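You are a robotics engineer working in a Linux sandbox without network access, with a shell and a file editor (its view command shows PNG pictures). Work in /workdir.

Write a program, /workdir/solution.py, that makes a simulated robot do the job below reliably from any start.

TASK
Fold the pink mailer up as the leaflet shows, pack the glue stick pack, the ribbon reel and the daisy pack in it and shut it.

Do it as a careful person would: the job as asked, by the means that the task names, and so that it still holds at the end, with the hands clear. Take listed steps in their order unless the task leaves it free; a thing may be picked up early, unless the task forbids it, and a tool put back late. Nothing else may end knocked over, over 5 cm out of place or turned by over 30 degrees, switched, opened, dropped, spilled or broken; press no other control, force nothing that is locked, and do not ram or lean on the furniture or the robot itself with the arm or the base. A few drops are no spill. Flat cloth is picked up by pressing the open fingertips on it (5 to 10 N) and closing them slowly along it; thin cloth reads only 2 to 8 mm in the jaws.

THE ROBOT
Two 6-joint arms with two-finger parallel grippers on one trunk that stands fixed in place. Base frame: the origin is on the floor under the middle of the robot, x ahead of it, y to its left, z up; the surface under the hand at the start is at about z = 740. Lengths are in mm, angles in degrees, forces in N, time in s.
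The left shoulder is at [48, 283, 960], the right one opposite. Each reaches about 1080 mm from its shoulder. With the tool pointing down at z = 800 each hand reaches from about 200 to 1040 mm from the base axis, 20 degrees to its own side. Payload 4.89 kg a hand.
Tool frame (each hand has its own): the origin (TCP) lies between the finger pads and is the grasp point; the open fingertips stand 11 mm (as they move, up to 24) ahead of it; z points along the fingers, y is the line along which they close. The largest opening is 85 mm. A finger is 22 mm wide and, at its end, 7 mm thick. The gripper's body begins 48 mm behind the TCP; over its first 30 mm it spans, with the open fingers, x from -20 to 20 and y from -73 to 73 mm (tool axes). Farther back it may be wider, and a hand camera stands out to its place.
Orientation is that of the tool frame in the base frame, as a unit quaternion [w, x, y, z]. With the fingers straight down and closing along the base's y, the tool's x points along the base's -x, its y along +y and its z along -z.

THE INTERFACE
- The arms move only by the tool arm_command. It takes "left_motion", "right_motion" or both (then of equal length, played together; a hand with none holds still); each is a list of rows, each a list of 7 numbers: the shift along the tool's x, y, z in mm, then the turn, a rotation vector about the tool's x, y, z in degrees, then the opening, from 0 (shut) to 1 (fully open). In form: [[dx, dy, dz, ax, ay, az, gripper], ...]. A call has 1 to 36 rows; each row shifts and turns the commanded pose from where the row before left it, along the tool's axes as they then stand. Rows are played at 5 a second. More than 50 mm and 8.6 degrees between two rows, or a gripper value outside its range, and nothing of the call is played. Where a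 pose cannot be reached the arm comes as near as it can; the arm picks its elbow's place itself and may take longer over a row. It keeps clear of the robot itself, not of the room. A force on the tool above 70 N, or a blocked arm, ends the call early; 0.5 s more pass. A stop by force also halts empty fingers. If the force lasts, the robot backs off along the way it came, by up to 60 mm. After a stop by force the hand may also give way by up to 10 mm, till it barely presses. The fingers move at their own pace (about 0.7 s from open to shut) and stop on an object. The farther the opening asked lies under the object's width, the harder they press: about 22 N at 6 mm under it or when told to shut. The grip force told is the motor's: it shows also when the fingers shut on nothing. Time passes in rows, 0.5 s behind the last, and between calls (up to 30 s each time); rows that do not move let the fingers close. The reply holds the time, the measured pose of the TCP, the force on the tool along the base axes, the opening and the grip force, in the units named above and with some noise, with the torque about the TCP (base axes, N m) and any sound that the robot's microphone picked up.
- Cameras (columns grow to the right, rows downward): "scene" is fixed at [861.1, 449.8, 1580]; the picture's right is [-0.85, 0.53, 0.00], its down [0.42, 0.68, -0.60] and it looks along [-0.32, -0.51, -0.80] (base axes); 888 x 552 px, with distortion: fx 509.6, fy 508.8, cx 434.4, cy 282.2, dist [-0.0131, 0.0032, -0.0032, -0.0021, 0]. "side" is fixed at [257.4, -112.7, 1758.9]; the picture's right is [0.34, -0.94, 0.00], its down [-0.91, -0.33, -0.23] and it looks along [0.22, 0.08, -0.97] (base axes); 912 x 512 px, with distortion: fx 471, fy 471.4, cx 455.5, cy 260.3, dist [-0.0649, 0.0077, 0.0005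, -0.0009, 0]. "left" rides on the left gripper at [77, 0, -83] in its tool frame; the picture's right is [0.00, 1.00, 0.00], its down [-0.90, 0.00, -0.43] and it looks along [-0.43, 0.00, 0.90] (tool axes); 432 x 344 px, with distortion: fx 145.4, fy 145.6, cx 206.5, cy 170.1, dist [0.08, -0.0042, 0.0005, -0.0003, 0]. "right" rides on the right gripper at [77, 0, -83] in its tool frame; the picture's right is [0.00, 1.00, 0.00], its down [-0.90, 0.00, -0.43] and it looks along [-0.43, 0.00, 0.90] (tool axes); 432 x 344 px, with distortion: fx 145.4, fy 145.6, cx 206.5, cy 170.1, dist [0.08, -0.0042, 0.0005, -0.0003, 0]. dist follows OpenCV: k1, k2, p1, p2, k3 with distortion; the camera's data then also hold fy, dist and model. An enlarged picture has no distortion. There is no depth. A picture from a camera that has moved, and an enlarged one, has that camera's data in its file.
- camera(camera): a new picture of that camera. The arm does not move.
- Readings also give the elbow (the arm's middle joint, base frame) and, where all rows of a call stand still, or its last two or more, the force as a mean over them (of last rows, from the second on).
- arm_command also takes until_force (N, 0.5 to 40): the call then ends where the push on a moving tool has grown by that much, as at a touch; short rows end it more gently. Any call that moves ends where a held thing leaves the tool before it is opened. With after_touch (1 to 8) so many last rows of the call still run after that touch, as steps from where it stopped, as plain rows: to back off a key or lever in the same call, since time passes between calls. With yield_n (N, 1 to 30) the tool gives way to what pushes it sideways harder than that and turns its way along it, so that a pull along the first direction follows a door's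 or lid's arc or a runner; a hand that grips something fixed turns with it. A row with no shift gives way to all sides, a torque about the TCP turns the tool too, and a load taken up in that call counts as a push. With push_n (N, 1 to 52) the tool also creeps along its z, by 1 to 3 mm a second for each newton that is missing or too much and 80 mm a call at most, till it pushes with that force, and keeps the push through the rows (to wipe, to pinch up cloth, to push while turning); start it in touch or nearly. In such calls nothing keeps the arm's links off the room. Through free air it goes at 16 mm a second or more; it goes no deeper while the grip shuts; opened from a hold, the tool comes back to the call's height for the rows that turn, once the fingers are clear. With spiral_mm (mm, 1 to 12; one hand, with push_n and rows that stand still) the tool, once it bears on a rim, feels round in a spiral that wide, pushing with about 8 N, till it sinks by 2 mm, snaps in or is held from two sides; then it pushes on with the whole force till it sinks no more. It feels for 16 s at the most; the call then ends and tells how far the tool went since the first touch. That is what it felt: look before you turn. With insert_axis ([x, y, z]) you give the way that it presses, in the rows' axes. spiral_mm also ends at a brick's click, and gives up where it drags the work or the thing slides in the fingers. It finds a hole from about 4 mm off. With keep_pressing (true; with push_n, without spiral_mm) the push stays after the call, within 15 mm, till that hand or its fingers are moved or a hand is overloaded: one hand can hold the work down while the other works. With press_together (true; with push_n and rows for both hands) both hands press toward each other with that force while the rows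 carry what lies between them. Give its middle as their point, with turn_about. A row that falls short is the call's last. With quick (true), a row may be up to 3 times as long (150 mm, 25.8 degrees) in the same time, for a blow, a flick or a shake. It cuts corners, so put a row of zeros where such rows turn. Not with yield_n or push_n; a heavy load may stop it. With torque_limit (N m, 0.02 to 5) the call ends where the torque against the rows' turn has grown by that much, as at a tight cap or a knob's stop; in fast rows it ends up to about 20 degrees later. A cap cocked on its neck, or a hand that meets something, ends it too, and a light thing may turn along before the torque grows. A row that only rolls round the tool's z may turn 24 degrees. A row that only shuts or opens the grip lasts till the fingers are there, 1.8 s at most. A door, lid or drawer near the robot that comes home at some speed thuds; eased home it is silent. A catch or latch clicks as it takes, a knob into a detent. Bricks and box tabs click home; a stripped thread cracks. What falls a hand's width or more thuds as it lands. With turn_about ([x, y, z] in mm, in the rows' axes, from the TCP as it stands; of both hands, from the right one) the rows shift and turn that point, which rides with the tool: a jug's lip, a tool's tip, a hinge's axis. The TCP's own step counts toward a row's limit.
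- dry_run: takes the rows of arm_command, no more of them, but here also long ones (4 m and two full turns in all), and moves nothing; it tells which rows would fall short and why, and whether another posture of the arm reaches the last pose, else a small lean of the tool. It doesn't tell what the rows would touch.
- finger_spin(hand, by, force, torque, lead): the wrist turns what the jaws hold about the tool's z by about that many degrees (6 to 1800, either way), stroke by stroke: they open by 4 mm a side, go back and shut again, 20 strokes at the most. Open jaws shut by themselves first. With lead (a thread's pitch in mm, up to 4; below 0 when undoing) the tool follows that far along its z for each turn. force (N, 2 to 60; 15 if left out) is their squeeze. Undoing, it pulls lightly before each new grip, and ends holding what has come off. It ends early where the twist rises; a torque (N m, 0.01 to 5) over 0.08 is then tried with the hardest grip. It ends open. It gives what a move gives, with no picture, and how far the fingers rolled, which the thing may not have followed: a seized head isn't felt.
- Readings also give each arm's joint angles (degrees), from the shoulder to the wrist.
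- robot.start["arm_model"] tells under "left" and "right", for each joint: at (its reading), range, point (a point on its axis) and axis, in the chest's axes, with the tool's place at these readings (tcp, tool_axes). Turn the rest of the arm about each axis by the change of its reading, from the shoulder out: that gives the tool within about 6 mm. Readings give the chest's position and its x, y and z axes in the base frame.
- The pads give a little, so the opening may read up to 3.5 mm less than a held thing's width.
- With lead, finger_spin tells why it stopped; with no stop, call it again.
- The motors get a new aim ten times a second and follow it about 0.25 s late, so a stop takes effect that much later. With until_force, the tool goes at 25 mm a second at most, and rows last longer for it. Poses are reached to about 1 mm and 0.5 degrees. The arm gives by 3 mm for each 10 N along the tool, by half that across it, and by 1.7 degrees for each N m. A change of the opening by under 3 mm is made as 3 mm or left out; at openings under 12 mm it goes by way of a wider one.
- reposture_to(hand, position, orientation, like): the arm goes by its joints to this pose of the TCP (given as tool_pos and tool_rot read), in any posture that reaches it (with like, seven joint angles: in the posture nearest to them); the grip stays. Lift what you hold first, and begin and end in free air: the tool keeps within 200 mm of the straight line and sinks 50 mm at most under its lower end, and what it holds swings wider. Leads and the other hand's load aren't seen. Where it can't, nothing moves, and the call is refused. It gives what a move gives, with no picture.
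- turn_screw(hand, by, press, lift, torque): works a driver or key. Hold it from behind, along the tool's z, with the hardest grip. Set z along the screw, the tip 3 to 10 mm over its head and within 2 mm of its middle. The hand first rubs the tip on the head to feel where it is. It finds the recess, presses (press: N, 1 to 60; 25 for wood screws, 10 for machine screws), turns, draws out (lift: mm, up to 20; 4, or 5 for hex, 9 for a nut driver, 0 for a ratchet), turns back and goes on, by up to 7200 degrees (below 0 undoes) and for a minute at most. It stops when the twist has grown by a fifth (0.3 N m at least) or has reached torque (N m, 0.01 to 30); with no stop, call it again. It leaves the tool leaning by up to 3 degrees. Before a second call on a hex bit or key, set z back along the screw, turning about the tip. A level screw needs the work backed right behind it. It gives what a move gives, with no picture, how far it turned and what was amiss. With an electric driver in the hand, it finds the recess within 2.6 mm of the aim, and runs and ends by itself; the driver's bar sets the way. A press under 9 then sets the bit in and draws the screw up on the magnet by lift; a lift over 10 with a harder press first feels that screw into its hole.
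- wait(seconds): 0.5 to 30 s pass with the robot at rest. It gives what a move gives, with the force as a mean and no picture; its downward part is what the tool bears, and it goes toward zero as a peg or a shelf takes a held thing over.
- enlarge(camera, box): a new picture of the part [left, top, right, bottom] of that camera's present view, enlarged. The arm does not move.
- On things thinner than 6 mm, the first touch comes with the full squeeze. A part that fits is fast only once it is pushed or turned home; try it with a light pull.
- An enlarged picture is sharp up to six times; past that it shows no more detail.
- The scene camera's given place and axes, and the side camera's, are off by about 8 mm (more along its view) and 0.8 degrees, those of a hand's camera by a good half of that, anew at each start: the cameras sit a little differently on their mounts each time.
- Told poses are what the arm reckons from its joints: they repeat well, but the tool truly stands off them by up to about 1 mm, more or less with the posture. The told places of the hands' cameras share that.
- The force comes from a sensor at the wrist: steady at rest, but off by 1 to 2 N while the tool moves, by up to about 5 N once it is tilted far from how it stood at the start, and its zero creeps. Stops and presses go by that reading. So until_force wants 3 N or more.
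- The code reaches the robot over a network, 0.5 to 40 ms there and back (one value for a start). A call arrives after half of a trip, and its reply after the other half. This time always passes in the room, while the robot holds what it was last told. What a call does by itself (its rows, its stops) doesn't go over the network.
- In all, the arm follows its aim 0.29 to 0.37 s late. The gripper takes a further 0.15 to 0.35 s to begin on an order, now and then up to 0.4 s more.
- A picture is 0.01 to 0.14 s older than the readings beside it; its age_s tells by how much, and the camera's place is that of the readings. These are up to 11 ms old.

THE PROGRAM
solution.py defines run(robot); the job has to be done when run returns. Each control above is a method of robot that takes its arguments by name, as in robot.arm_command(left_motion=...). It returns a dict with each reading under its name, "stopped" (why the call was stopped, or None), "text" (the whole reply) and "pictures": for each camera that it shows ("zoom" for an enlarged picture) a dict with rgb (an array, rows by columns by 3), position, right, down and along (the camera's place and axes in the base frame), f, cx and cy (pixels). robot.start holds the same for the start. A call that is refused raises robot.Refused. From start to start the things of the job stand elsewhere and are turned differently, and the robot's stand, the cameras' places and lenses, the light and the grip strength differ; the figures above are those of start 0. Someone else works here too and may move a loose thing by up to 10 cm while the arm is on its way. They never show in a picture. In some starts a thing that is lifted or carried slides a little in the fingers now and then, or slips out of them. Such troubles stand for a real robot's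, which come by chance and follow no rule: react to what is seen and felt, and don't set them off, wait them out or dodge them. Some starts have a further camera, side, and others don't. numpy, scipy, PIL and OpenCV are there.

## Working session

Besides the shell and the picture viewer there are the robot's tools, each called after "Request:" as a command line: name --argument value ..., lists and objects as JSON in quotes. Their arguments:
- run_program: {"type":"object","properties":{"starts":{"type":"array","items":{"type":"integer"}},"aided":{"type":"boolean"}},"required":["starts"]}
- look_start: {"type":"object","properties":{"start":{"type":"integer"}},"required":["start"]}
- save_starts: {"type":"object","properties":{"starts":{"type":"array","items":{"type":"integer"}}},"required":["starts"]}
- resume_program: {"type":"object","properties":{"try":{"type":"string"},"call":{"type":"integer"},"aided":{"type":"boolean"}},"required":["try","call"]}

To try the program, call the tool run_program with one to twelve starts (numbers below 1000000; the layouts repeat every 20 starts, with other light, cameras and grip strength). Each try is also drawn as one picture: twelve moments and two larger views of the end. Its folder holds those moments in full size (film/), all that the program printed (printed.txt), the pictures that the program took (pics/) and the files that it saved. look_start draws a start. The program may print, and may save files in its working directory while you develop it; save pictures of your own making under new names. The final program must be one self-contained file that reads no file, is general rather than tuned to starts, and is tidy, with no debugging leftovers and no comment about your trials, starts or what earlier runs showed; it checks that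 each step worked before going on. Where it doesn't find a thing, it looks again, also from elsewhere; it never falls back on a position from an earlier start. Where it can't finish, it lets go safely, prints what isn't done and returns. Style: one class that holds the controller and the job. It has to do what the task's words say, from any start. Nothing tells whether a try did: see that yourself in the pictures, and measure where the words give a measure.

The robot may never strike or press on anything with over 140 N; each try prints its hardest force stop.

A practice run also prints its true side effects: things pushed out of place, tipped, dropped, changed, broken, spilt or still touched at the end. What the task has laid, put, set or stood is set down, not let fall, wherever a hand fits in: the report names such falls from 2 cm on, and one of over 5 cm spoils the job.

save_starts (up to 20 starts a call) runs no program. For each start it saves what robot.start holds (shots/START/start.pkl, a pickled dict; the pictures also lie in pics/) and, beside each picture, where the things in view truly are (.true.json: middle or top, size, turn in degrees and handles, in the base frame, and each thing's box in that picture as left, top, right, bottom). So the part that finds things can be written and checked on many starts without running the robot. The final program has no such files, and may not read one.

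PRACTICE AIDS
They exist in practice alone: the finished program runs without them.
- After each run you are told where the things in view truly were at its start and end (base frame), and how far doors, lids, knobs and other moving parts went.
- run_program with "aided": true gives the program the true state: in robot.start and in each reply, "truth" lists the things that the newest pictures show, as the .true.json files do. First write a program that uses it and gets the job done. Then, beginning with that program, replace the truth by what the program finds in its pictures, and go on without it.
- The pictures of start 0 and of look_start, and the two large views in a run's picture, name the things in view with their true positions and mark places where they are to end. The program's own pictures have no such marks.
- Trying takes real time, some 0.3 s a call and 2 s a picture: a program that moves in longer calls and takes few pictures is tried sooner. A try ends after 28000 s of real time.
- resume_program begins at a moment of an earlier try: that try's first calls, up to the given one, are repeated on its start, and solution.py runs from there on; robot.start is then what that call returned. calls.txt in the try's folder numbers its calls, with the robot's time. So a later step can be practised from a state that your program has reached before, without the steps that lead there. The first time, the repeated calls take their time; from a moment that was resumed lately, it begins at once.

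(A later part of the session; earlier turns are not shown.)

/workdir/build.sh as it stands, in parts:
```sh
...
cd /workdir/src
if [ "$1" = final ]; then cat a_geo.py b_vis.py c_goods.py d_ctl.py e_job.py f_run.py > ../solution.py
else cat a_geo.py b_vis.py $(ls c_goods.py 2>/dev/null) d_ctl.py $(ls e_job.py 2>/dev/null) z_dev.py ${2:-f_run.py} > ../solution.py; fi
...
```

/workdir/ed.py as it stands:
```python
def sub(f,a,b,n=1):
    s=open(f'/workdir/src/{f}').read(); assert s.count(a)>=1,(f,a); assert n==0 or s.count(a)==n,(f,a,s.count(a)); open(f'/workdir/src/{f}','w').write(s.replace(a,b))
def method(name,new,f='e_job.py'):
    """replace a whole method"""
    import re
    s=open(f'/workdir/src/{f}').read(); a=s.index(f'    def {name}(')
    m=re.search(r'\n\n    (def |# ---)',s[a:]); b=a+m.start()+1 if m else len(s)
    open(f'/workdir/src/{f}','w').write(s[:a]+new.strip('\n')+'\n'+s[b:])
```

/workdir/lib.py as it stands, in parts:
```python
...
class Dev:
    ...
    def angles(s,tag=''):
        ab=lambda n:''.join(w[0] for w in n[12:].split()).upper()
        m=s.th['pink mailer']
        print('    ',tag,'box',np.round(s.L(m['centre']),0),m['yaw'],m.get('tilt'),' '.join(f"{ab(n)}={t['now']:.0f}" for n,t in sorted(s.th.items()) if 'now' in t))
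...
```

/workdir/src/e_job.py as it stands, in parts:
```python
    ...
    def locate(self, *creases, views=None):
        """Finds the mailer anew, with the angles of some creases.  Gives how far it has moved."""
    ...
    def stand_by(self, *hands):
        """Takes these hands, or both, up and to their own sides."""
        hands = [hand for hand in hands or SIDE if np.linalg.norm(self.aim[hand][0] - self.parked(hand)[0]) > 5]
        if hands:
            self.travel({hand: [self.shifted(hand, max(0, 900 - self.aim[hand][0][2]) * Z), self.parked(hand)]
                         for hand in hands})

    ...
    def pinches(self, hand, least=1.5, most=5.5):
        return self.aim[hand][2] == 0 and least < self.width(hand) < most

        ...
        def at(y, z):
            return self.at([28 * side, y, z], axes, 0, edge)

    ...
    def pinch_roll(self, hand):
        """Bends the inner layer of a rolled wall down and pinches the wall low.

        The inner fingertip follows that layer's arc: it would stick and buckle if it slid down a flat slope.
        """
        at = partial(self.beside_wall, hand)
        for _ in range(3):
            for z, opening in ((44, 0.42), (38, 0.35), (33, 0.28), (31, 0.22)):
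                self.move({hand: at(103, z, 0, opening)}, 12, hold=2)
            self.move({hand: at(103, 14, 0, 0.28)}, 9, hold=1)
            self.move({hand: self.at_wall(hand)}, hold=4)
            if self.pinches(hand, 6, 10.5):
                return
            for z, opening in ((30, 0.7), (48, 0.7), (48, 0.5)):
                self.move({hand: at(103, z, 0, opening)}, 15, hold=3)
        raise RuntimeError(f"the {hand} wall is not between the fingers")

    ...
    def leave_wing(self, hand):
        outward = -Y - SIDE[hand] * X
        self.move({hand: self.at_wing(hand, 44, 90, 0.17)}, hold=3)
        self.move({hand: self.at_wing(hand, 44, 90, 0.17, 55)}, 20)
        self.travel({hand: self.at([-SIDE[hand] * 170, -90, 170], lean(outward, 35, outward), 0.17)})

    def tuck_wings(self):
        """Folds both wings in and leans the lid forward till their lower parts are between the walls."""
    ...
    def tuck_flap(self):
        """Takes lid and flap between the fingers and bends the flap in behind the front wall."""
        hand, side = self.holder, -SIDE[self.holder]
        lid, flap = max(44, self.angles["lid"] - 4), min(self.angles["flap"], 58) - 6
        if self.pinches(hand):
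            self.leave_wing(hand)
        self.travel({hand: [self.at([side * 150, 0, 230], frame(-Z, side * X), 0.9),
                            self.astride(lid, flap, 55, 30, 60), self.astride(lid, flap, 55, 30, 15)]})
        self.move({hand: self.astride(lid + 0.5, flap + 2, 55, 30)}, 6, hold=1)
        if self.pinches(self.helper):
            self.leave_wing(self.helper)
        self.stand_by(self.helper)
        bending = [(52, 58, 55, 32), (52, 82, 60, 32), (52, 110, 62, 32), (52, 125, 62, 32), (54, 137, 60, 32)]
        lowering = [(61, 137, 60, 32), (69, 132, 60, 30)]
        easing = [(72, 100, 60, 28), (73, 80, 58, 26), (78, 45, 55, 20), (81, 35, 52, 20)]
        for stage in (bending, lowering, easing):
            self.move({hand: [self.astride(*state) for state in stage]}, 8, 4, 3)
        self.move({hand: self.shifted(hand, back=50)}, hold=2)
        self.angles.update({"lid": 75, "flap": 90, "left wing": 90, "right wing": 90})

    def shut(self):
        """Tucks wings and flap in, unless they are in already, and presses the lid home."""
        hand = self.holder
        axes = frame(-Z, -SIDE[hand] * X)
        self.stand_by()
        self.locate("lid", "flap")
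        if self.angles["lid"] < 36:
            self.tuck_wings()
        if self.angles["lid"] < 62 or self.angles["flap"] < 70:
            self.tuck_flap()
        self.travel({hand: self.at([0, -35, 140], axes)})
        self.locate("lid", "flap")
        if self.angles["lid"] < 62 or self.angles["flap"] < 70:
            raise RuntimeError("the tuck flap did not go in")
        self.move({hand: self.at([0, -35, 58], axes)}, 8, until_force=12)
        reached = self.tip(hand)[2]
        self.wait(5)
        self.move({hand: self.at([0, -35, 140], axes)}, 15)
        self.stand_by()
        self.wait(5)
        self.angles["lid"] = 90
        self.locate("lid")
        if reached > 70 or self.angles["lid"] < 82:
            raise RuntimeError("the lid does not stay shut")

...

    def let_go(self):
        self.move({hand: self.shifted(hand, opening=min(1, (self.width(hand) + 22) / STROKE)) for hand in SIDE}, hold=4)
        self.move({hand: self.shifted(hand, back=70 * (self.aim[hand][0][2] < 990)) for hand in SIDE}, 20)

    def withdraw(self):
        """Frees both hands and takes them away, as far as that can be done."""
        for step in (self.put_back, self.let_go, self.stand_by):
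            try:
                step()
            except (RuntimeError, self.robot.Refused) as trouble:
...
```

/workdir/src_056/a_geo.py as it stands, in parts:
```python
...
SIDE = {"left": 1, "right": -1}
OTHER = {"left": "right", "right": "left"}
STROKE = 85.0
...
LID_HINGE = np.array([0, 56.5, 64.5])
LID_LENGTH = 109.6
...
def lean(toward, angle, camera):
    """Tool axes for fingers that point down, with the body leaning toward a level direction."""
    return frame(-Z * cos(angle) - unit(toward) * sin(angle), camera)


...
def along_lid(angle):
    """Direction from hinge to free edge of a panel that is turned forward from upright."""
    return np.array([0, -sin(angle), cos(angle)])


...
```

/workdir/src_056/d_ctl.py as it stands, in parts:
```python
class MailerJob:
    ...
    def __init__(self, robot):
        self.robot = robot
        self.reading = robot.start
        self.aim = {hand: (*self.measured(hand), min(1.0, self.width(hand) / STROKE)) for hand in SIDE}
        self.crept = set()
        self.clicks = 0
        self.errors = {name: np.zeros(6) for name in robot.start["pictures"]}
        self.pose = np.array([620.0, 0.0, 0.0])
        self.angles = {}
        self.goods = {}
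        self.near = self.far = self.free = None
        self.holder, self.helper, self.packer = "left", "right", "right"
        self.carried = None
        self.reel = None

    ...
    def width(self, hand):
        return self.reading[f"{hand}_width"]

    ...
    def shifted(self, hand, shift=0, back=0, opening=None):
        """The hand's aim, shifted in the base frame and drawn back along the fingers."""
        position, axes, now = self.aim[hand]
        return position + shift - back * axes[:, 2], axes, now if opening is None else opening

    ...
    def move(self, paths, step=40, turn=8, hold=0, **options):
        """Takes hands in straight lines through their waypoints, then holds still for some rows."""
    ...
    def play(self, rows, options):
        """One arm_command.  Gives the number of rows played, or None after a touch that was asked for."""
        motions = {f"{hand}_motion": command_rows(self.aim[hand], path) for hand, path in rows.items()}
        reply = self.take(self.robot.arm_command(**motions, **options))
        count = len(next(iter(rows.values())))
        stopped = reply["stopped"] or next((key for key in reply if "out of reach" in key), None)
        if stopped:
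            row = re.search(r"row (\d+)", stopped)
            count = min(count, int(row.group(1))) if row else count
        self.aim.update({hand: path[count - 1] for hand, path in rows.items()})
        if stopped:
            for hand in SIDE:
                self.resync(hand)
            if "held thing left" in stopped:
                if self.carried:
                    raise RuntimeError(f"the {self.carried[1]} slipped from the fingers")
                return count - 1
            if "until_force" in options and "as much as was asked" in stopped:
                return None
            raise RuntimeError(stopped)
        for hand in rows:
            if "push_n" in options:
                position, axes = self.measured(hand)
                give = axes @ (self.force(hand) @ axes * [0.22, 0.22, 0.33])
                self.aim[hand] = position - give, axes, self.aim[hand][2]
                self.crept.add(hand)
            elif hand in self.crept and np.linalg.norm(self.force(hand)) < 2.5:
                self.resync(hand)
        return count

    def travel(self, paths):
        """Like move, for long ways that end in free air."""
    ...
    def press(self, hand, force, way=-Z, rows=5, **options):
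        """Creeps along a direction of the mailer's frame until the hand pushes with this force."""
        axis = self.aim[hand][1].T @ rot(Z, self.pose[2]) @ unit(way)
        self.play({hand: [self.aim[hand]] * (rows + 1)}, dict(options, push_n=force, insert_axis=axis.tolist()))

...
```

```bash
cd /workdir; python3 - <<'E'
exec(open('/workdir/ed.py').read())
sub('e_job.py','((30, 0.7), (48, 0.7), (48, 0.5))','((36, 0.6), (48, 0.6), (48, 0.5))')
method('let_go','''    def let_go(self):
        """Opens and draws back the hand that moved last, while the other may still steady the mailer; then that one."""
        for hand in (self.busy, OTHER[self.busy]):
            position, axes, _ = self.aim[hand]
            if position[2] < 990:
                opening = 1.0 if abs(axes[2, 1]) < 0.3 else min(1.0, (self.width(hand) + 22) / STROKE)
                self.move({hand: self.shifted(hand, opening=opening)}, hold=4)
                self.move({hand: self.shifted(hand, back=80)}, 15)
''')
sub('d_ctl.py','''        count = len(next(iter(rows.values())))
''','''        self.busy = next(iter(rows))
        count = len(rows[self.busy])
''')
sub('d_ctl.py','''        self.crept = set()
''','''        self.busy = "left"
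        self.crept = set()
''')
E
python3 mkres.py 056_start221 134 'h = "left"; j.aim[h] = j.at_wall(h, 13); j.aim["right"] = j.at_front(90)
at = partial(j.beside_wall, h)
for z, opening in ((36, 0.6), (48, 0.6), (48, 0.5)): j.move({h: at(103, z, 0, opening)}, 15, hold=3)
j.pinch_roll(h); print("PINCHED; now the general retry")
first = [1]
def step():
    if first and first.pop(): raise RuntimeError("emulated")
    j.first_side()
j.attempt(step, "left outer", "back", "front"); print("clicks", j.clicks)'
```

```text
1535 solution.py
```

Request:
resume_program --try "056_start221" --call 134 --aided true

```text
start 221: the program ran to its end; ended at 362 s after 49 calls; force stops 0; side effects: kit box front is still touched; kit box left side is still touched; kit box left inner is still touched; picture: runs/061_start221/film.png
truly, at the start (base frame, mm): pink mailer middle [524.0, 143.0, 741.0], turned -74.0 degrees; glue stick pack middle [508.0, 498.0, 748.0], turned -107.0 degrees; pink mailer inside top [527.0, 145.0, 743.0], turned -74.0 degrees; ribbon reel middle [530.0, -367.0, 749.0], turned 21.0 degrees; daisy pack middle [440.0, -73.0, 749.0], turned -39.0 degrees; pink mailer right inner wall middle [579.0, -48.0, 741.0], turned to 0.0 degrees (shut 90.0, open 0.0); pink mailer right wall top middle [569.0, -15.0, 741.0], turned to 0.0 degrees (shut 90.0, open 0.0); pink mailer left inner wall middle [468.0, 335.0, 741.0], turned to 0.0 degrees (shut 90.0, open 0.0); pink mailer left back ear middle [574.0, 283.0, 741.0], turned to 0.0 degrees (shut 90.0, open 0.0); pink mailer left wall top middle [478.0, 302.0, 741.0], turned to 0.0 degrees (shut 90.0, open 0.0); pink mailer right front ear middle [474.0, 4.0, 741.0], turned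 to -0.0 degrees (shut 90.0, open 0.0); pink mailer right outer wall middle [560.0, 19.0, 741.0], turned to -0.0 degrees (shut 90.0, open 0.0); pink mailer left lid wing middle [661.0, 298.0, 741.0], turned to 0.0 degrees (shut 90.0, open 0.0); pink mailer left outer wall middle [488.0, 268.0, 741.0], turned to -0.0 degrees (shut 90.0, open 0.0); pink mailer right back ear middle [640.0, 52.0, 741.0], turned to 0.0 degrees (shut 90.0, open 0.0); pink mailer left front ear middle [407.0, 235.0, 741.0], turned to -0.0 degrees (shut 90.0, open 0.0)
truly, at the end (base frame, mm): pink mailer middle [601.0, 0.0, 742.0], turned -90.0 degrees; glue stick pack middle [508.0, 498.0, 748.0], turned -107.0 degrees; pink mailer inside top [605.0, 0.0, 743.0], turned -90.0 degrees; ribbon reel middle [483.0, -365.0, 749.0], turned 22.0 degrees; daisy pack middle [695.0, -336.0, 749.0], turned -42.0 degrees; pink mailer left inner wall middle [602.0, 92.0, 775.0], turned to 99.2 degrees (shut 90.0, open 0.0); pink mailer left outer wall middle [602.0, 98.0, 774.0], turned to 89.7 degrees (shut 90.0, open 0.0); pink mailer left front ear middle [570.0, 95.0, 772.0], turned to 89.5 degrees (shut 90.0, open 0.0); pink mailer left wall top middle [602.0, 95.0, 805.0], turned to 81.2 degrees (shut 90.0, open 0.0); pink mailer right front ear middle [544.0, -120.0, 772.0], turned to 0.0 degrees (shut 90.0, open 0.0); pink mailer front wall middle [544.0, 0.0, 773.0], turned to 89.3 degrees (shut 90.0, open 0.0); pink mailer right outer wall middle [601.0, -130.0, 742.0], turned to 0.5 degrees (shut 90.0, open 0.0); pink mailer left lid wing middle [663.0, 110.0, 860.0], turned to 0.1 degrees (shut 90.0, open 0.0); pink mailer back wall middle [659.0, -1.0, 773.0], turned to 88.1 degrees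 (shut 90.0, open 0.0); pink mailer right wall top middle [600.0, -165.0, 742.0], turned to 0.3 degrees (shut 90.0, open 0.0); pink mailer right back ear middle [669.0, -118.0, 771.0], turned to -26.3 degrees (shut 90.0, open 0.0)
truly, parts that move: pink mailer right inner wall turns from 90 (shut) to 0 (open) degrees: 0 at the start, 0 to 0.2 on the way, 0.2 at the end; pink mailer right wall top turns from 90 (shut) to 0 (open) degrees: 0 at the start, 0 to 0.3 on the way, 0.3 at the end; pink mailer left inner wall turns from 90 (shut) to 0 (open) degrees: 0 at the start, 0 to 109 on the way, 99.2 at the end; pink mailer left back ear turns from 90 (shut) to 0 (open) degrees: 0 at the start, 0 to 89.5 on the way, 89.5 at the end; pink mailer left wall top turns from 90 (shut) to 0 (open) degrees: 0 at the start, 0 to 97 on the way, 81.2 at the end; pink mailer right front ear turns from 90 (shut) to 0 (open) degrees: -0 at the start, -0 to 0.1 on the way, 0 at the end; pink mailer right outer wall turns from 90 (shut) to 0 (open) degrees: -0 at the start, -0 to 2.6 on the way, 0.5 at the end; pink mailer left lid wing turns from 90 (shut) to 0 (open) degrees: 0 at the start, 0 to 0.1 on the way, 0.1 at the end
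PINCHED; now the general retry
Trouble: emulated
clicks 2
```

```bash
cd /workdir; cat runs/061_start221/log.txt | cut -c1-200 | head -70
```

```text
[1]  |l -77,-5,34 F-6,2,-3 e4 w51.6 box -4,2,4,0d,t1 BW=86 FW=90 LFE=91 LIW=47 LOW=90 LWT=82
[2]  |l -77,-4,46 F-5,1,-4 e3 w51.6 box -6,2,7,0d,t3 LWT=78 ROW=3
[3]  |l -81,-5,47 F-5,1,-1 e3 w42.8 box -5,2,5,0d,t2
     * {'stopped in row 3 (left hand)': 'the held thing left the tool'}
[4] pinch_roll:1187 |l -84,-5,44 F-5,1,1 w35.6 box -4,2,4,0d,t1 LIW=50 LWT=84 ROW=1
[5] pinch_roll:1187 |l -83,-5,44 F-3,1,0 w36.0 box -3,2,4,0d,t1
     * {'stopped in row 3 (left hand)': 'the held thing left the tool'}
[6] pinch_roll:1187 |l -87,-5,39 F-3,0,3 w30.0 box -2,2,2,0d FW=88 LFE=89 LIW=52 LWT=89
[7] pinch_roll:1187 |l -86,-4,39 w30.4 box -1,2,2,0d
[8] pinch_roll:1187 |l -88,-5,34 F-1,-0,4 w24.8 box -1,2,2,0d LIW=55 LWT=97
     * {'stopped in row 3 (left hand)': 'the held thing left the tool'}
[9] pinch_roll:1187 |l -90,-5,31 w28.4 box -2,2,2,0d LIW=66 LOW=88 LWT=88
[10] pinch_roll:1187 |l -92,-5,32 F-3,1,0 w18.4 box -1,2,2,0d,t1 LIW=79 LOW=90 LWT=86
[11] pinch_roll:1188 |l -88,-5,17 F-2,-0,7 e3 w24.8 box -1,2,2,0d LIW=68 LWT=93
[12] pinch_roll:1189 |l -96,-5,17 F0,-1,8 e3 w9.2 box -1,2,2,0d LIW=109 LWT=71
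PRINT PINCHED; now the general retry
PRINT Trouble: emulated
[13] let_go:1384 |l -96,-5,31 e4 w85.2 box -2,2,2,0d,t1 LIW=100 LWT=79
[14] let_go:1385 |l -95,-5,108 w85.2 box -2,2,2,0d,t1
[15] let_go:1384 |r 56,-56,46 w85.2 box -3,7,1,0d FW=83
[16] let_go:1385 |r 75,-58,124 w85.2 box -3,7,1,0d
[17] stand_by:935 |l -372,-150,238 |r 370,-146,238 box -3,7,1,0d RBE=-26
[18] look_around:635 |l -132,59,309 w85.2 |r 128,61,309 w85.2 box -3,7,1,0d
[23] look_around:638 |l -172,9,330 w85.2 |r 168,11,329 w85.2 box -3,7,1,0d LBE=90
  LOC attempt:1404 moved 6.2 pose [602.    0.9 -90.1] agree 1821 0.99 {'left outer': 88, 'back': 86, 'front': 82}  box -0,2,1,0d 3s
[28] stand_by:935 |l -370,-153,239 |r 372,-151,237 box -0,2,1,0d
[29] hold_front:1017 |r 55,-68,81 w38.0 box -0,2,1,0d
[30] hold_front:1018 |r 55,-61,32 w38.0 box -0,2,1,0d
[31] hold_front:1019 |r 54,-61,32 w2.8 box 1,-0,3,0d,t1
     * {'heard': 'click, click'}
[32] hold_front:1021 |r 54,-56,33 w2.8 box 1,1,2,0d BW=88 FW=89
[33] carry:1051 |r 55,-56,33 w2.8 box 1,1,2,0d
  LOC check_front_grip:1033 moved 2.1 pose [598.9  -0.7 -90.4] agree 673 0.99 {'back': 87}  box 0,2,2,0d 1s
[38] fold_side:1172 |l -163,-5,56 w42.8 box 0,2,2,0d LWT=81
[39] fold_side:1173 |l -91,-6,68 w42.8 box 0,2,2,0d
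[40] fold_side:1175 |l -79,-5,48 w42.8 box 0,2,2,0d
[41] pinch_roll:1187 |l -83,-5,44 w35.6 box 0,2,2,0d
[42] pinch_roll:1187 |l -85,-5,37 w29.6 box 0,2,2,0d
[43] pinch_roll:1187 |l -89,-5,32 w23.6 box 0,2,2,0d
[44] pinch_roll:1187 |l -91,-6,30 w18.8 box 0,2,2,0d
[45] pinch_roll:1188 |l -89,-5,14 w23.6 box 0,2,2,0d
[46] pinch_roll:1189 |l -95,-5,13 w9.6 box -1,2,2,0d
[47] seat_wall:1199 |l -96,-5,17 F2,1,-5 e2 w9.6 box -2,2,5,0d,t1
[48] seat_wall:1199 |l -94,-4,12 F1,-5,23 e11 w9.2 box 0,3,2,0d
[49] seat_wall:1199 |l -95,-5,12 F3,-1,1 w9.2 box -1,2,2,0d
PRINT clicks 2
```

```bash
cd /workdir; python3 - <<'E'
exec(open('/workdir/ed.py').read())
sub('e_job.py','''    def shut(self):
''','''    def reopen_lid(self):
        """Swings a half-shut lid back with a finger under its flap, while the other hand holds a corner down."""
        holder, helper, side = self.holder, self.helper, -SIDE[self.helper]
        first, slanted = self.angles["lid"] + 12, lean(side * X, 45, -Y)

        def under(lid, back=0):
            edge = LID_HINGE + LID_LENGTH * along_lid(lid) + 57 * along_lid(lid + 52)
            return self.at(edge + (back - 20) * along_lid(60) + 11 * along_lid(150), lean(-Y, 60, Y))

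        self.travel({helper: self.at([side * 135, -58, 115], slanted)})
        self.move({helper: self.at([side * 90, -58, 75], slanted)}, 20, hold=1)
        self.press(helper, 15, keep_pressing=True)
        self.travel({holder: [under(first - 20, 110), under(first, 70)]})
        self.move({holder: [under(lid) for lid in np.linspace(first, -42, 12)]}, 20, hold=5)
        self.move({holder: [under(-20), under(-5, 40)]}, 20)
        self.move({helper: self.shifted(helper, back=70)})
        self.stand_by()
        self.angles.update({"lid": -20, "flap": 55, "left wing": 55, "right wing": 55})
        self.locate("lid", "left wing", "right wing")

    def shut(self):
''')
sub('e_job.py','''        if self.angles["lid"] < 36:
            self.tuck_wings()
        if self.angles["lid"] < 62 or self.angles["flap"] < 70:
            self.tuck_flap()
        self.travel({hand: self.at([0, -35, 140], axes)})
        self.locate("lid", "flap")
        if self.angles["lid"] < 62 or self.angles["flap"] < 70:
''','''        if not self.tucked():
            if self.angles["lid"] > 36:
                self.reopen_lid()
            self.tuck_wings()
            self.tuck_flap()
        self.travel({hand: self.at([0, -35, 140], axes)})
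        self.locate("lid", "flap")
        if not self.tucked():
''')
sub('e_job.py','''    def reopen_lid(self):
''','''    def tucked(self):
        return self.angles["lid"] > 62 and self.angles["flap"] > 70

    def reopen_lid(self):
''')
sub('e_job.py','''        lid, flap = max(44, self.angles["lid"] - 4), min(self.angles["flap"], 58) - 6
        if self.pinches(hand):
            self.leave_wing(hand)
''','''        lid, flap = 44, min(self.angles["flap"], 58) - 6
        self.leave_wing(hand)
''')
sub('e_job.py','''        if self.pinches(self.helper):
            self.leave_wing(self.helper)
''','''        self.leave_wing(self.helper)
''')
E
sed -n '278,290p' runs/056_start251/calls.txt
python3 mkres.py 056_start251 283 'j.angles.update(lid=60, flap=55)
first = [1]
def step():
    if first and first.pop(): raise RuntimeError("emulated")
    j.shut()
j.attempt(step, "lid", "flap", "left wing", "right wing"); print("SHUT", j.goods_state())'; grep -n "j.pose" src/x_res.py
```

```text
278 530.1 s arm_command
279 531.4 s arm_command
280 531.4 s camera
281 531.5 s camera
282 531.6 s camera
283 531.6 s camera
284 535.4 s arm_command
285 536.8 s arm_command
286 541.3 s arm_command
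287 545.6 s arm_command
288 545.6 s camera
289 545.7 s camera
290 545.7 s camera
1554 solution.py
6:    j.pose = np.array([607.6283360448047, -7.146880729760668, -91.45148316265104]); j.angles = {'front': 90.0, 'back': 89.18717350541512, 'left back ear': 88.0, 'right back ear': 88.0, 'left front ear': 88.0, 'left outer': 90.0, 'left top': 90.0, 'left inner': 90.0, 'right front ear': 88.0, 'right outer': 90.0, 'right top': 90.0, 'right inner': 90.0, 'lid': 59.78020468974644, 'flap': 54.5507024377869, 'left wing': 90.0, 'right wing': 90.0}
```

Request:
resume_program --try "056_start251" --call 283 --aided true

```text
start 251: the program ran to its end; ended at 661 s after 64 calls; force stops 0; side effects: none; picture: runs/062_start251/film.png
truly, at the start (base frame, mm): pink mailer middle [476.0, -42.0, 741.0], turned -75.0 degrees; glue stick pack middle [611.0, 252.0, 748.0], turned -122.0 degrees; pink mailer inside top [480.0, -41.0, 743.0], turned -75.0 degrees; ribbon reel middle [659.0, -211.0, 749.0], turned 132.0 degrees; daisy pack middle [559.0, -356.0, 749.0], turned 24.0 degrees; pink mailer right inner wall middle [528.0, -234.0, 741.0], turned to 0.0 degrees (shut 90.0, open 0.0); pink mailer right wall top middle [519.0, -201.0, 741.0], turned to 0.0 degrees (shut 90.0, open 0.0); pink mailer right outer wall middle [510.0, -168.0, 741.0], turned to -0.0 degrees (shut 90.0, open 0.0); pink mailer left back ear middle [528.0, 96.0, 741.0], turned to 0.0 degrees (shut 90.0, open 0.0); pink mailer left lid wing middle [616.0, 110.0, 741.0], turned to 0.0 degrees (shut 90.0, open 0.0); pink mailer right front ear middle [424.0, -181.0, 741.0], turned to -0.0 degrees (shut 90.0, open 0.0); pink mailer right back ear middle [591.0, -135.0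, 741.0], turned to 0.0 degrees (shut 90.0, open 0.0); pink mailer left wall top middle [433.0, 117.0, 741.0], turned to 0.0 degrees (shut 90.0, open 0.0); pink mailer left outer wall middle [442.0, 83.0, 741.0], turned to -0.0 degrees (shut 90.0, open 0.0); pink mailer left inner wall middle [424.0, 150.0, 741.0], turned to 0.0 degrees (shut 90.0, open 0.0); pink mailer back wall middle [561.0, -19.0, 741.0], turned to -0.0 degrees (shut 90.0, open 0.0)
truly, at the end (base frame, mm): pink mailer right wall top middle [605.0, -102.0, 805.0], turned to 85.6 degrees (shut 90.0, open 0.0); pink mailer left wall top middle [609.0, 88.0, 805.0], turned to 88.2 degrees (shut 90.0, open 0.0); pink mailer right outer wall middle [604.0, -106.0, 773.0], turned to 89.6 degrees (shut 90.0, open 0.0); pink mailer right inner wall middle [605.0, -99.0, 774.0], turned to 93.7 degrees (shut 90.0, open 0.0); pink mailer right lid wing middle [606.0, -95.0, 779.0], turned to 89.0 degrees (shut 90.0, open 0.0); pink mailer left outer wall middle [609.0, 91.0, 773.0], turned to 89.6 degrees (shut 90.0, open 0.0); pink mailer left inner wall middle [609.0, 84.0, 774.0], turned to 91.1 degrees (shut 90.0, open 0.0); pink mailer front wall middle [550.0, -6.0, 773.0], turned to 89.2 degrees (shut 90.0, open 0.0)
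truly, parts that move: pink mailer right inner wall turns from 90 (shut) to 0 (open) degrees: 0 at the start, 0 to 105.7 on the way, 93.7 at the end; pink mailer right wall top turns from 90 (shut) to 0 (open) degrees: 0 at the start, 0 to 99.7 on the way, 85.6 at the end; pink mailer right outer wall turns from 90 (shut) to 0 (open) degrees: -0 at the start, -0 to 90.4 on the way, 89.6 at the end; pink mailer left back ear turns from 90 (shut) to 0 (open) degrees: 0 at the start, -59 to 159.1 on the way, 89.5 at the end; pink mailer left lid wing turns from 90 (shut) to 0 (open) degrees: 0 at the start, -0.2 to 93.9 on the way, 89 at the end; pink mailer right front ear turns from 90 (shut) to 0 (open) degrees: -0 at the start, -0 to 160.7 on the way, 89.5 at the end; pink mailer right back ear turns from 90 (shut) to 0 (open) degrees: 0 at the start, -59 to 158.7 on the way, 89.5 at the end; pink mailer left wall top turns from 90 (shut) to 0 (open) degrees: 0 at the start, 0 to 98.9 on the way, 88.2 at the end
Trouble: emulated
SHUT g[  1. -10.  11.]y-179t0 r[-33. -10.  28.]y-153t0 d[33. -8. 28.]y90t0
```

```bash
cd /workdir; cat runs/062_start251/log.txt | cut -c1-200 | head -70
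```

```text
PRINT Trouble: emulated
[1] let_go:1406 |r 0,-45,153 w85.2 box -0,3,1,0d FW=90 L=57 LFE=90 LIW=92 LLW=88 LWT=87 RFE=90 RIW=94 RLW=88 RWT=86 TF=56
[2] let_go:1407 |r 1,-45,233 w85.2 box -0,3,1,0d
[3] stand_by:935 |r 368,-149,236 box -0,3,1,0d LOW=90 RBE=90 ROW=90
[4] look_around:635 |l -138,55,310 w84.8 |r 120,63,309 w84.8 box -0,3,1,0d LBE=90
[9] look_around:638 |l -178,6,329 w84.8 |r 163,14,329 w84.8 box -0,3,1,0d BW=91
  LOC attempt:1426 moved 3.2 pose [610.7  -7.8 -91.4] agree 1694 0.99 {'lid': 59, 'flap': 53, 'left wing': 70, 'right wing': 100}  box -1,0,1,0d 3s
[14] stand_by:935 |l -374,-171,239 |r 367,-152,237 box -1,0,1,0d
  LOC shut:1364 moved 2.5 pose [608.5  -8.6 -91.3] agree 575 0.98 {'lid': 60, 'flap': 55}  box -2,2,1,0d 1s
[19] reopen_lid:1348 |l -135,-58,115 F-1,3,2 box -2,2,1,0d
[20] reopen_lid:1349 |l -91,-58,75 F-2,2,2 box -2,2,1,0d
[21] reopen_lid:1350 |l -90,-58,69 F-1,1,8 e2 box -2,2,1,0d
[22] reopen_lid:1351 |r -0,-169,155 F1,2,3 box -2,2,1,0d
[23] reopen_lid:1351 |r -0,-143,84 F0,2,2 box -2,2,1,0d
[24] reopen_lid:1352 |r -1,131,181 F1,2,3 box -2,3,1,0d BW=87 L=-37 LLW=51 RLW=51 TF=31
[25] reopen_lid:1353 |r -0,2,212 F1,3,2 box -2,3,1,0d BW=89 L=-5 TF=44
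[26] reopen_lid:1354 |l -139,-58,113 F-1,2,2 e2 box -4,2,1,0d
[27] stand_by:935 |l -375,-165,238 |r 366,-148,237 e2 box -4,2,1,0d
[28] stand_by:935 |l -376,-168,237 |r 366,-149,237 box -4,2,1,0d
  LOC reopen_lid:1357 moved 2.3 pose [608.6  -6.8 -91.7] agree 508 0.95 {'lid': -5, 'left wing': 50, 'right wing': 51}  box -2,2,1,1d 2s
[33] tuck_wings:1307 |l -131,17,210 w50.9 |r 131,17,208 w50.9 box -2,2,1,1d
[34] tuck_wings:1308 |l -111,35,135 w50.9 |r 111,34,134 w50.9 box -2,2,1,1d
[35] tuck_wings:1309 |l -112,35,134 w3.1 |r 112,34,134 w3.1 box 0,2,2,1d
[36] tuck_wings:1312 |l -83,26,135 w3.1 |r 83,25,134 w3.1 box 2,2,2,2d LLW=94 RLW=96
[37] tuck_wings:1314 |l -86,-17,88 F2,0,3 w3.1 |r 86,-17,87 F-2,2,3 w3.1 box 1,5,3,1d,t1 L=42 LLW=89 RLW=92
[38] leave_wing:1296 |r 87,-17,88 F0,2,3 w14.8 box 1,4,3,1d,t1 RLW=88
[39] leave_wing:1297 |r 88,-68,108 F1,2,3 w14.8 box 1,4,3,1d,t1
[40] leave_wing:1298 |r 170,-90,169 w14.8 box 1,4,3,1d,t1 BW=91
[41] tuck_flap:1323 |r 0,-8,138 w79.6 box 1,4,3,1d,t1
[42] tuck_flap:1325 |r 0,-15,124 w79.6 box 0,3,2,1d TF=52
[43] leave_wing:1296 |l -87,-17,87 w14.8 box 0,2,1,1d
[44] leave_wing:1297 |l -87,-68,108 w14.8 box 0,2,2,1d
[45] leave_wing:1298 |l -171,-91,170 w14.8 box 0,2,1,-0d TF=54
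[46] stand_by:935 |l -373,-170,238 box 0,1,1,-0d
[47] tuck_flap:1332 |r 0,-5,99 F0,-3,7 e3 w46.8 box 0,4,1,1d L=50 TF=127
[48] tuck_flap:1332 |r 0,-11,83 F-0,2,5 e3 w49.9 box -0,8,1,-0d L=64 TF=119
[49] tuck_flap:1332 |r 0,-35,76 F0,2,4 w70.3 box 0,-2,1,1d L=76 TF=101
[50] tuck_flap:1333 |r 0,-36,124 w69.6 box 0,-2,1,1d
[51] shut:1370 |r 0,-35,140 box 0,-2,1,1d
  LOC shut:1371 moved 6.5 pose [602.4  -7.7 -91.6] agree 359 0.94 {'lid': 78, 'flap': 94}  box -1,5,1,1d 1s
[56] shut:1374 |r 0,-34,62 F-1,1,7 e4 box -1,5,1,1d L=91 TF=88
[58] shut:1377 |r 1,-34,140 box -1,5,1,1d
[59] stand_by:935 |r 368,-141,239 box -1,5,1,1d
  LOC shut:1381 moved 2.5 pose [604.3  -9.2 -91.6] agree 636 0.98 {'lid': 87}  box -2,3,1,1d 1s
PRINT SHUT g[  1. -10.  11.]y-179t0 r[-33. -10.  28.]y-153t0 d[33. -8. 28.]y90t0
```

```bash
cd /workdir; python3 - <<'E'
exec(open('/workdir/ed.py').read())
sub('e_job.py','''        self.locate("lid", "left wing", "right wing")
''','''        self.locate("lid", "left wing", "right wing")
        if self.angles["lid"] > 36:
            raise RuntimeError("the lid did not open again")
''')
sub('e_job.py','first, slanted = self.angles["lid"] + 12,','first, slanted = min(80, self.angles["lid"] + 12),')
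E
./build.sh dev; cat sm.sh; for d in runs/056_start*; do grep -h PEEK $d/log.txt | cut -c1-75; done | sort | awk '{print}' | head -60
```

```text
1543 solution.py
#!/bin/bash
# summary of a batch: sm.sh 049
for d in /workdir/runs/$1*; do echo "== $(basename $d) $(grep END $d/log.txt)"; grep -E "PRINT|left the tool|FAIL|limit|blocked|thud|SIGHT.*False|crack" $d/log.txt | grep -v "The mailer is folded" | cut -c1-${2:-170}; grep -E "LOC" $d/log.txt | awk '{for(i=1;i<=NF;i++) if($i=="agree" && ($(i+2)<0.92 || $(i+1)<250)) print "   low", $(i+2), $(i+1), $2}'; grep -E "LOC shut" $d/log.txt | tail -1 | cut -c1-130; done
  PEEK daisy pack (np.False_, np.False_) 2540 [-33.6  -2. ] g[-0. -0. 11.]y
  PEEK daisy pack (np.False_, np.False_) 2760 [-33.1   0.8] g[-4. -0. 11.]y
  PEEK daisy pack (np.True_, np.False_) 5924 [2.4 2.7] g[-2.  2. 11.]y-0t0 
  PEEK daisy pack (np.True_, np.False_) 6028 [1.6 1.7] g[ 1.  2. 11.]y0t0 r
  PEEK daisy pack (np.True_, np.False_) 6180 [1.6 1.6] g[-1. -1. 11.]y-0t0 
  PEEK daisy pack (np.True_, np.False_) 6228 [3.1 0.6] g[-0.  1. 11.]y-179t
  PEEK daisy pack (np.True_, np.False_) 6244 [2.2 0.1] g[-0.  1. 11.]y0t0 r
  PEEK daisy pack (np.True_, np.False_) 6248 [1.  0.6] g[-3.  1. 11.]y-180t
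  PEEK daisy pack (np.True_, np.False_) 6304 [1.6 0.3] g[-0. -0. 11.]y-180t
  PEEK daisy pack (np.True_, np.False_) 6324 [1.4 1.4] g[-1.  1. 11.]y-180t
  PEEK daisy pack (np.True_, np.False_) 6348 [1.2 1.4] g[-0.  1. 11.]y-1t0 
  PEEK daisy pack (np.True_, np.False_) 6532 [1.9 1.8] g[-4.  1. 11.]y-180t
  PEEK glue stick pack (np.True_, np.False_) 3848 [-0.6 -4.4] g[-1. -2. 11.
  PEEK glue stick pack (np.True_, np.False_) 3920 [ 3.3 -3.3] g[ 1. -1. 11.
  PEEK glue stick pack (np.True_, np.False_) 3952 [ 0.7 -1.7] g[-2. -1. 11.
  PEEK glue stick pack (np.True_, np.False_) 4036 [-0.2 -2.7] g[-1. -1. 11.
  PEEK glue stick pack (np.True_, np.False_) 4056 [-0.5 -3.6] g[-0. -0. 11.
  PEEK glue stick pack (np.True_, np.False_) 4064 [ 2.9 -2.4] g[-1. -2. 11.
  PEEK glue stick pack (np.True_, np.False_) 4128 [ 2.4 -4.4] g[-0. -0. 11.
  PEEK glue stick pack (np.True_, np.False_) 4136 [-2.3 -0.7] g[-3.  0. 11.
  PEEK glue stick pack (np.True_, np.False_) 4272 [-2.7  1.5] g[-4.  0. 11.
  PEEK glue stick pack (np.True_, np.False_) 4332 [-0.9  0.2] g[-1.  1. 11.
  PEEK ribbon reel (np.True_, np.False_) 2464 [-34.7  -0.7] g[-1.  1. 11.]y
  PEEK ribbon reel (np.True_, np.False_) 2476 [-34.9  -1. ] g[-0.  1. 11.]y
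  PEEK ribbon reel (np.True_, np.False_) 2508 [-36.3   0.6] g[-1.  0. 11.]y
  PEEK ribbon reel (np.True_, np.False_) 2512 [-33.8   1.5] g[-2.  2. 11.]y
  PEEK ribbon reel (np.True_, np.False_) 2532 [-34.1   1.4] g[ 0.  2. 11.]y
  PEEK ribbon reel (np.True_, np.False_) 2536 [-34.8  -0. ] g[-3.  1. 11.]y
  PEEK ribbon reel (np.True_, np.False_) 2620 [-36.8   1.3] g[-0.  1. 11.]y
  PEEK ribbon reel (np.True_, np.False_) 2632 [-34.7   1.3] g[-1. -1. 11.]y
  PEEK ribbon reel (np.True_, np.False_) 2668 [-34.1   1.8] g[-4.  1. 11.]y
  PEEK ribbon reel (np.True_, np.False_) 2672 [-34.8  -0.5] g[-0. -0. 11.]y
```

Request:
run_program --starts '[240,241,242,243,244,245,246,247,248,249,250,271]' --aided true

```text
start 240: the program ran to its end; ended at 632 s after 342 calls; force stops 0; side effects: none; picture: runs/063_start240/film.png
truly, at the start (base frame, mm): pink mailer middle [522.0, 48.0, 741.0], turned -111.0 degrees; glue stick pack middle [682.0, 316.0, 748.0], turned -34.0 degrees; pink mailer inside top [526.0, 47.0, 743.0], turned -111.0 degrees; ribbon reel middle [593.0, -388.0, 749.0], turned 111.0 degrees; daisy pack middle [443.0, -309.0, 749.0], turned 139.0 degrees; pink mailer left inner wall middle [594.0, 234.0, 741.0], turned to 0.0 degrees (shut 90.0, open 0.0); pink mailer left wall top middle [582.0, 202.0, 741.0], turned to 0.0 degrees (shut 90.0, open 0.0); pink mailer left back ear middle [646.0, 128.0, 741.0], turned to 0.0 degrees (shut 90.0, open 0.0); pink mailer left outer wall middle [569.0, 169.0, 741.0], turned to -0.0 degrees (shut 90.0, open 0.0); pink mailer left lid wing middle [725.0, 87.0, 741.0], turned to 0.0 degrees (shut 90.0, open 0.0); pink mailer left front ear middle [485.0, 191.0, 741.0], turned to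 -0.0 degrees (shut 90.0, open 0.0); pink mailer back wall middle [604.0, 16.0, 741.0], turned to -0.0 degrees (shut 90.0, open 0.0); pink mailer right lid wing middle [645.0, -118.0, 741.0], turned to 0.0 degrees (shut 90.0, open 0.0); pink mailer lid middle [685.0, -15.0, 741.0], turned to -0.0 degrees (shut 90.0, open 0.0); pink mailer front wall middle [440.0, 80.0, 741.0], turned to 0.0 degrees (shut 90.0, open 0.0); pink mailer right back ear middle [559.0, -95.0, 741.0], turned to 0.0 degrees (shut 90.0, open 0.0)
truly, at the end (base frame, mm): pink mailer right wall top middle [593.0, -96.0, 805.0], turned to 87.5 degrees (shut 90.0, open 0.0); pink mailer left wall top middle [598.0, 94.0, 805.0], turned to 88.5 degrees (shut 90.0, open 0.0); pink mailer right outer wall middle [593.0, -99.0, 773.0], turned to 89.6 degrees (shut 90.0, open 0.0); pink mailer left outer wall middle [598.0, 98.0, 773.0], turned to 89.6 degrees (shut 90.0, open 0.0); pink mailer right inner wall middle [594.0, -92.0, 774.0], turned to 91.8 degrees (shut 90.0, open 0.0); pink mailer left inner wall middle [598.0, 91.0, 774.0], turned to 90.9 degrees (shut 90.0, open 0.0); pink mailer left lid wing middle [599.0, 87.0, 779.0], turned to 89.0 degrees (shut 90.0, open 0.0)
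truly, parts that move: pink mailer left inner wall turns from 90 (shut) to 0 (open) degrees: 0 at the start, 0 to 107.7 on the way, 90.9 at the end; pink mailer left wall top turns from 90 (shut) to 0 (open) degrees: 0 at the start, 0 to 99.7 on the way, 88.5 at the end; pink mailer left back ear turns from 90 (shut) to 0 (open) degrees: 0 at the start, -55.8 to 156.1 on the way, 89.5 at the end; pink mailer left outer wall turns from 90 (shut) to 0 (open) degrees: -0 at the start, -0.2 to 90.4 on the way, 89.6 at the end; pink mailer left lid wing turns from 90 (shut) to 0 (open) degrees: 0 at the start, -4.7 to 94.2 on the way, 89 at the end; pink mailer left front ear turns from 90 (shut) to 0 (open) degrees: -0 at the start, -0 to 164.8 on the way, 89.5 at the end; pink mailer back wall turns from 90 (shut) to 0 (open) degrees: -0 at the start, -0.2 to 155.3 on the way, 91.1 at the end; pink mailer right lid wing turns from 90 (shut) to 0 (open) degrees: 0 at the start, 0 to 97.1 on the way, 89 at the end
Trouble: the right wall is not between the fingers
The mailer is folded, packed and shut.

start 241: the program ran to its end; ended at 580 s after 301 calls; force stops 0; side effects: none; picture: runs/063_start241/film.png
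truly, at the start (base frame, mm): pink mailer middle [524.0, 143.0, 741.0], turned -74.0 degrees; glue stick pack middle [508.0, 498.0, 748.0], turned -107.0 degrees; pink mailer inside top [527.0, 145.0, 743.0], turned -74.0 degrees; ribbon reel middle [530.0, -367.0, 749.0], turned 21.0 degrees; daisy pack middle [440.0, -73.0, 749.0], turned -39.0 degrees; pink mailer right inner wall middle [579.0, -48.0, 741.0], turned to 0.0 degrees (shut 90.0, open 0.0); pink mailer right wall top middle [569.0, -15.0, 741.0], turned to 0.0 degrees (shut 90.0, open 0.0); pink mailer right outer wall middle [560.0, 19.0, 741.0], turned to -0.0 degrees (shut 90.0, open 0.0); pink mailer right back ear middle [640.0, 52.0, 741.0], turned to 0.0 degrees (shut 90.0, open 0.0); pink mailer left lid wing middle [661.0, 298.0, 741.0], turned to 0.0 degrees (shut 90.0, open 0.0); pink mailer left back ear middle [574.0, 283.0, 741.0], turned to 0.0 degrees (shut 90.0, open 0.0); pink mailer right lid wing middle [722.0, 86.0, 741.0], turned to 0.0 degrees (shut 90.0, open 0.0); pink mailer left inner wall middle [468.0, 335.0, 741.0], turned to 0.0 degrees (shut 90.0, open 0.0); pink mailer right front ear middle [474.0, 4.0, 741.0], turned to -0.0 degrees (shut 90.0, open 0.0); pink mailer left wall top middle [478.0, 302.0, 741.0], turned to 0.0 degrees (shut 90.0, open 0.0); pink mailer left outer wall middle [488.0, 268.0, 741.0], turned to -0.0 degrees (shut 90.0, open 0.0)
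truly, at the end (base frame, mm): pink mailer right wall top middle [592.0, -97.0, 805.0], turned to 88.9 degrees (shut 90.0, open 0.0); pink mailer left wall top middle [588.0, 94.0, 805.0], turned to 88.0 degrees (shut 90.0, open 0.0); pink mailer right outer wall middle [592.0, -100.0, 773.0], turned to 89.6 degrees (shut 90.0, open 0.0); pink mailer left outer wall middle [588.0, 97.0, 773.0], turned to 89.6 degrees (shut 90.0, open 0.0); pink mailer right inner wall middle [592.0, -93.0, 774.0], turned to 90.4 degrees (shut 90.0, open 0.0); pink mailer left inner wall middle [588.0, 90.0, 774.0], turned to 91.4 degrees (shut 90.0, open 0.0); pink mailer front wall middle [533.0, -3.0, 773.0], turned to 89.2 degrees (shut 90.0, open 0.0); pink mailer lid middle [590.0, -1.0, 802.0], turned to 91.2 degrees (shut 90.0, open 0.0)
truly, parts that move: pink mailer right inner wall turns from 90 (shut) to 0 (open) degrees: 0 at the start, 0 to 102.9 on the way, 90.4 at the end; pink mailer right wall top turns from 90 (shut) to 0 (open) degrees: 0 at the start, 0 to 99.6 on the way, 88.9 at the end; pink mailer right outer wall turns from 90 (shut) to 0 (open) degrees: -0 at the start, -0.3 to 90.4 on the way, 89.6 at the end; pink mailer right back ear turns from 90 (shut) to 0 (open) degrees: 0 at the start, -57.5 to 162.4 on the way, 89.5 at the end; pink mailer left lid wing turns from 90 (shut) to 0 (open) degrees: 0 at the start, 0 to 97.1 on the way, 89 at the end; pink mailer left back ear turns from 90 (shut) to 0 (open) degrees: 0 at the start, -57.5 to 159.2 on the way, 89.5 at the end; pink mailer right lid wing turns from 90 (shut) to 0 (open) degrees: 0 at the start, -6.8 to 94.7 on the way, 89 at the end; pink mailer left inner wall turns from 90 (shut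) to 0 (open) degrees: 0 at the start, 0 to 109.7 on the way, 91.4 at the end
The mailer is folded, packed and shut.

start 242: the program ran to its end; ended at 558 s after 309 calls; force stops 0; side effects: none; picture: runs/063_start242/film.png
truly, at the start (base frame, mm): pink mailer middle [546.0, 34.0, 741.0], turned -175.0 degrees; glue stick pack middle [509.0, 313.0, 748.0], turned 180.0 degrees; pink mailer inside top [546.0, 30.0, 743.0], turned -175.0 degrees; ribbon reel middle [421.0, -427.0, 749.0], turned 80.0 degrees; daisy pack middle [619.0, -376.0, 749.0], turned 85.0 degrees; pink mailer front wall middle [538.0, 121.0, 741.0], turned to 0.0 degrees (shut 90.0, open 0.0); pink mailer left front ear middle [657.0, 131.0, 741.0], turned to -0.0 degrees (shut 90.0, open 0.0); pink mailer left outer wall middle [675.0, 46.0, 741.0], turned to -0.0 degrees (shut 90.0, open 0.0); pink mailer right front ear middle [419.0, 109.0, 741.0], turned to -0.0 degrees (shut 90.0, open 0.0); pink mailer left wall top middle [710.0, 49.0, 741.0], turned to 0.0 degrees (shut 90.0, open 0.0); pink mailer tuck flap middle [570.0, -222.0, 741.0], turned to -0.0 degrees (shut 90.0, open 0.0); pink mailer left inner wall middle [744.0, 52.0, 741.0], turned to 0.0 degrees (shut 90.0, open 0.0); pink mailer right outer wall middle [417.0, 22.0, 741.0], turned to -0.0 degrees (shut 90.0, open 0.0); pink mailer back wall middle [554.0, -54.0, 741.0], turned to -0.0 degrees (shut 90.0, open 0.0); pink mailer left back ear middle [673.0, -41.0, 741.0], turned to 0.0 degrees (shut 90.0, open 0.0); pink mailer right wall top middle [382.0, 19.0, 741.0], turned to 0.0 degrees (shut 90.0, open 0.0)
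truly, at the end (base frame, mm): pink mailer right wall top middle [590.0, -95.0, 805.0], turned to 87.8 degrees (shut 90.0, open 0.0); pink mailer left wall top middle [592.0, 95.0, 805.0], turned to 87.6 degrees (shut 90.0, open 0.0); pink mailer right outer wall middle [590.0, -99.0, 773.0], turned to 89.6 degrees (shut 90.0, open 0.0); pink mailer left outer wall middle [592.0, 98.0, 773.0], turned to 89.6 degrees (shut 90.0, open 0.0); pink mailer right inner wall middle [590.0, -92.0, 774.0], turned to 91.5 degrees (shut 90.0, open 0.0); pink mailer right lid wing middle [591.0, -88.0, 779.0], turned to 89.0 degrees (shut 90.0, open 0.0); pink mailer left inner wall middle [592.0, 91.0, 774.0], turned to 91.8 degrees (shut 90.0, open 0.0); pink mailer left lid wing middle [593.0, 87.0, 779.0], turned to 89.0 degrees (shut 90.0, open 0.0)
truly, parts that move: pink mailer front wall turns from 90 (shut) to 0 (open) degrees: 0 at the start, 0 to 90.5 on the way, 89.2 at the end; pink mailer left front ear turns from 90 (shut) to 0 (open) degrees: -0 at the start, -0 to 163.2 on the way, 89.5 at the end; pink mailer left outer wall turns from 90 (shut) to 0 (open) degrees: -0 at the start, -0 to 90.4 on the way, 89.6 at the end; pink mailer right front ear turns from 90 (shut) to 0 (open) degrees: -0 at the start, -0 to 164.8 on the way, 89.5 at the end; pink mailer left wall top turns from 90 (shut) to 0 (open) degrees: 0 at the start, 0 to 99.8 on the way, 87.6 at the end; pink mailer tuck flap turns from 90 (shut) to 0 (open) degrees: -0 at the start, -5.3 to 122.4 on the way, 88.4 at the end; pink mailer left inner wall turns from 90 (shut) to 0 (open) degrees: 0 at the start, 0 to 109.3 on the way, 91.8 at the end; pink mailer right outer wall turns from 90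 (shut) to 0 (open) degrees: -0 at the start, -0.6 to 90.5 on the way, 89.6 at the end
The mailer is folded, packed and shut.

start 243: the program ran to its end; ended at 609 s after 335 calls; force stops 0; side effects: none; picture: runs/063_start243/film.png
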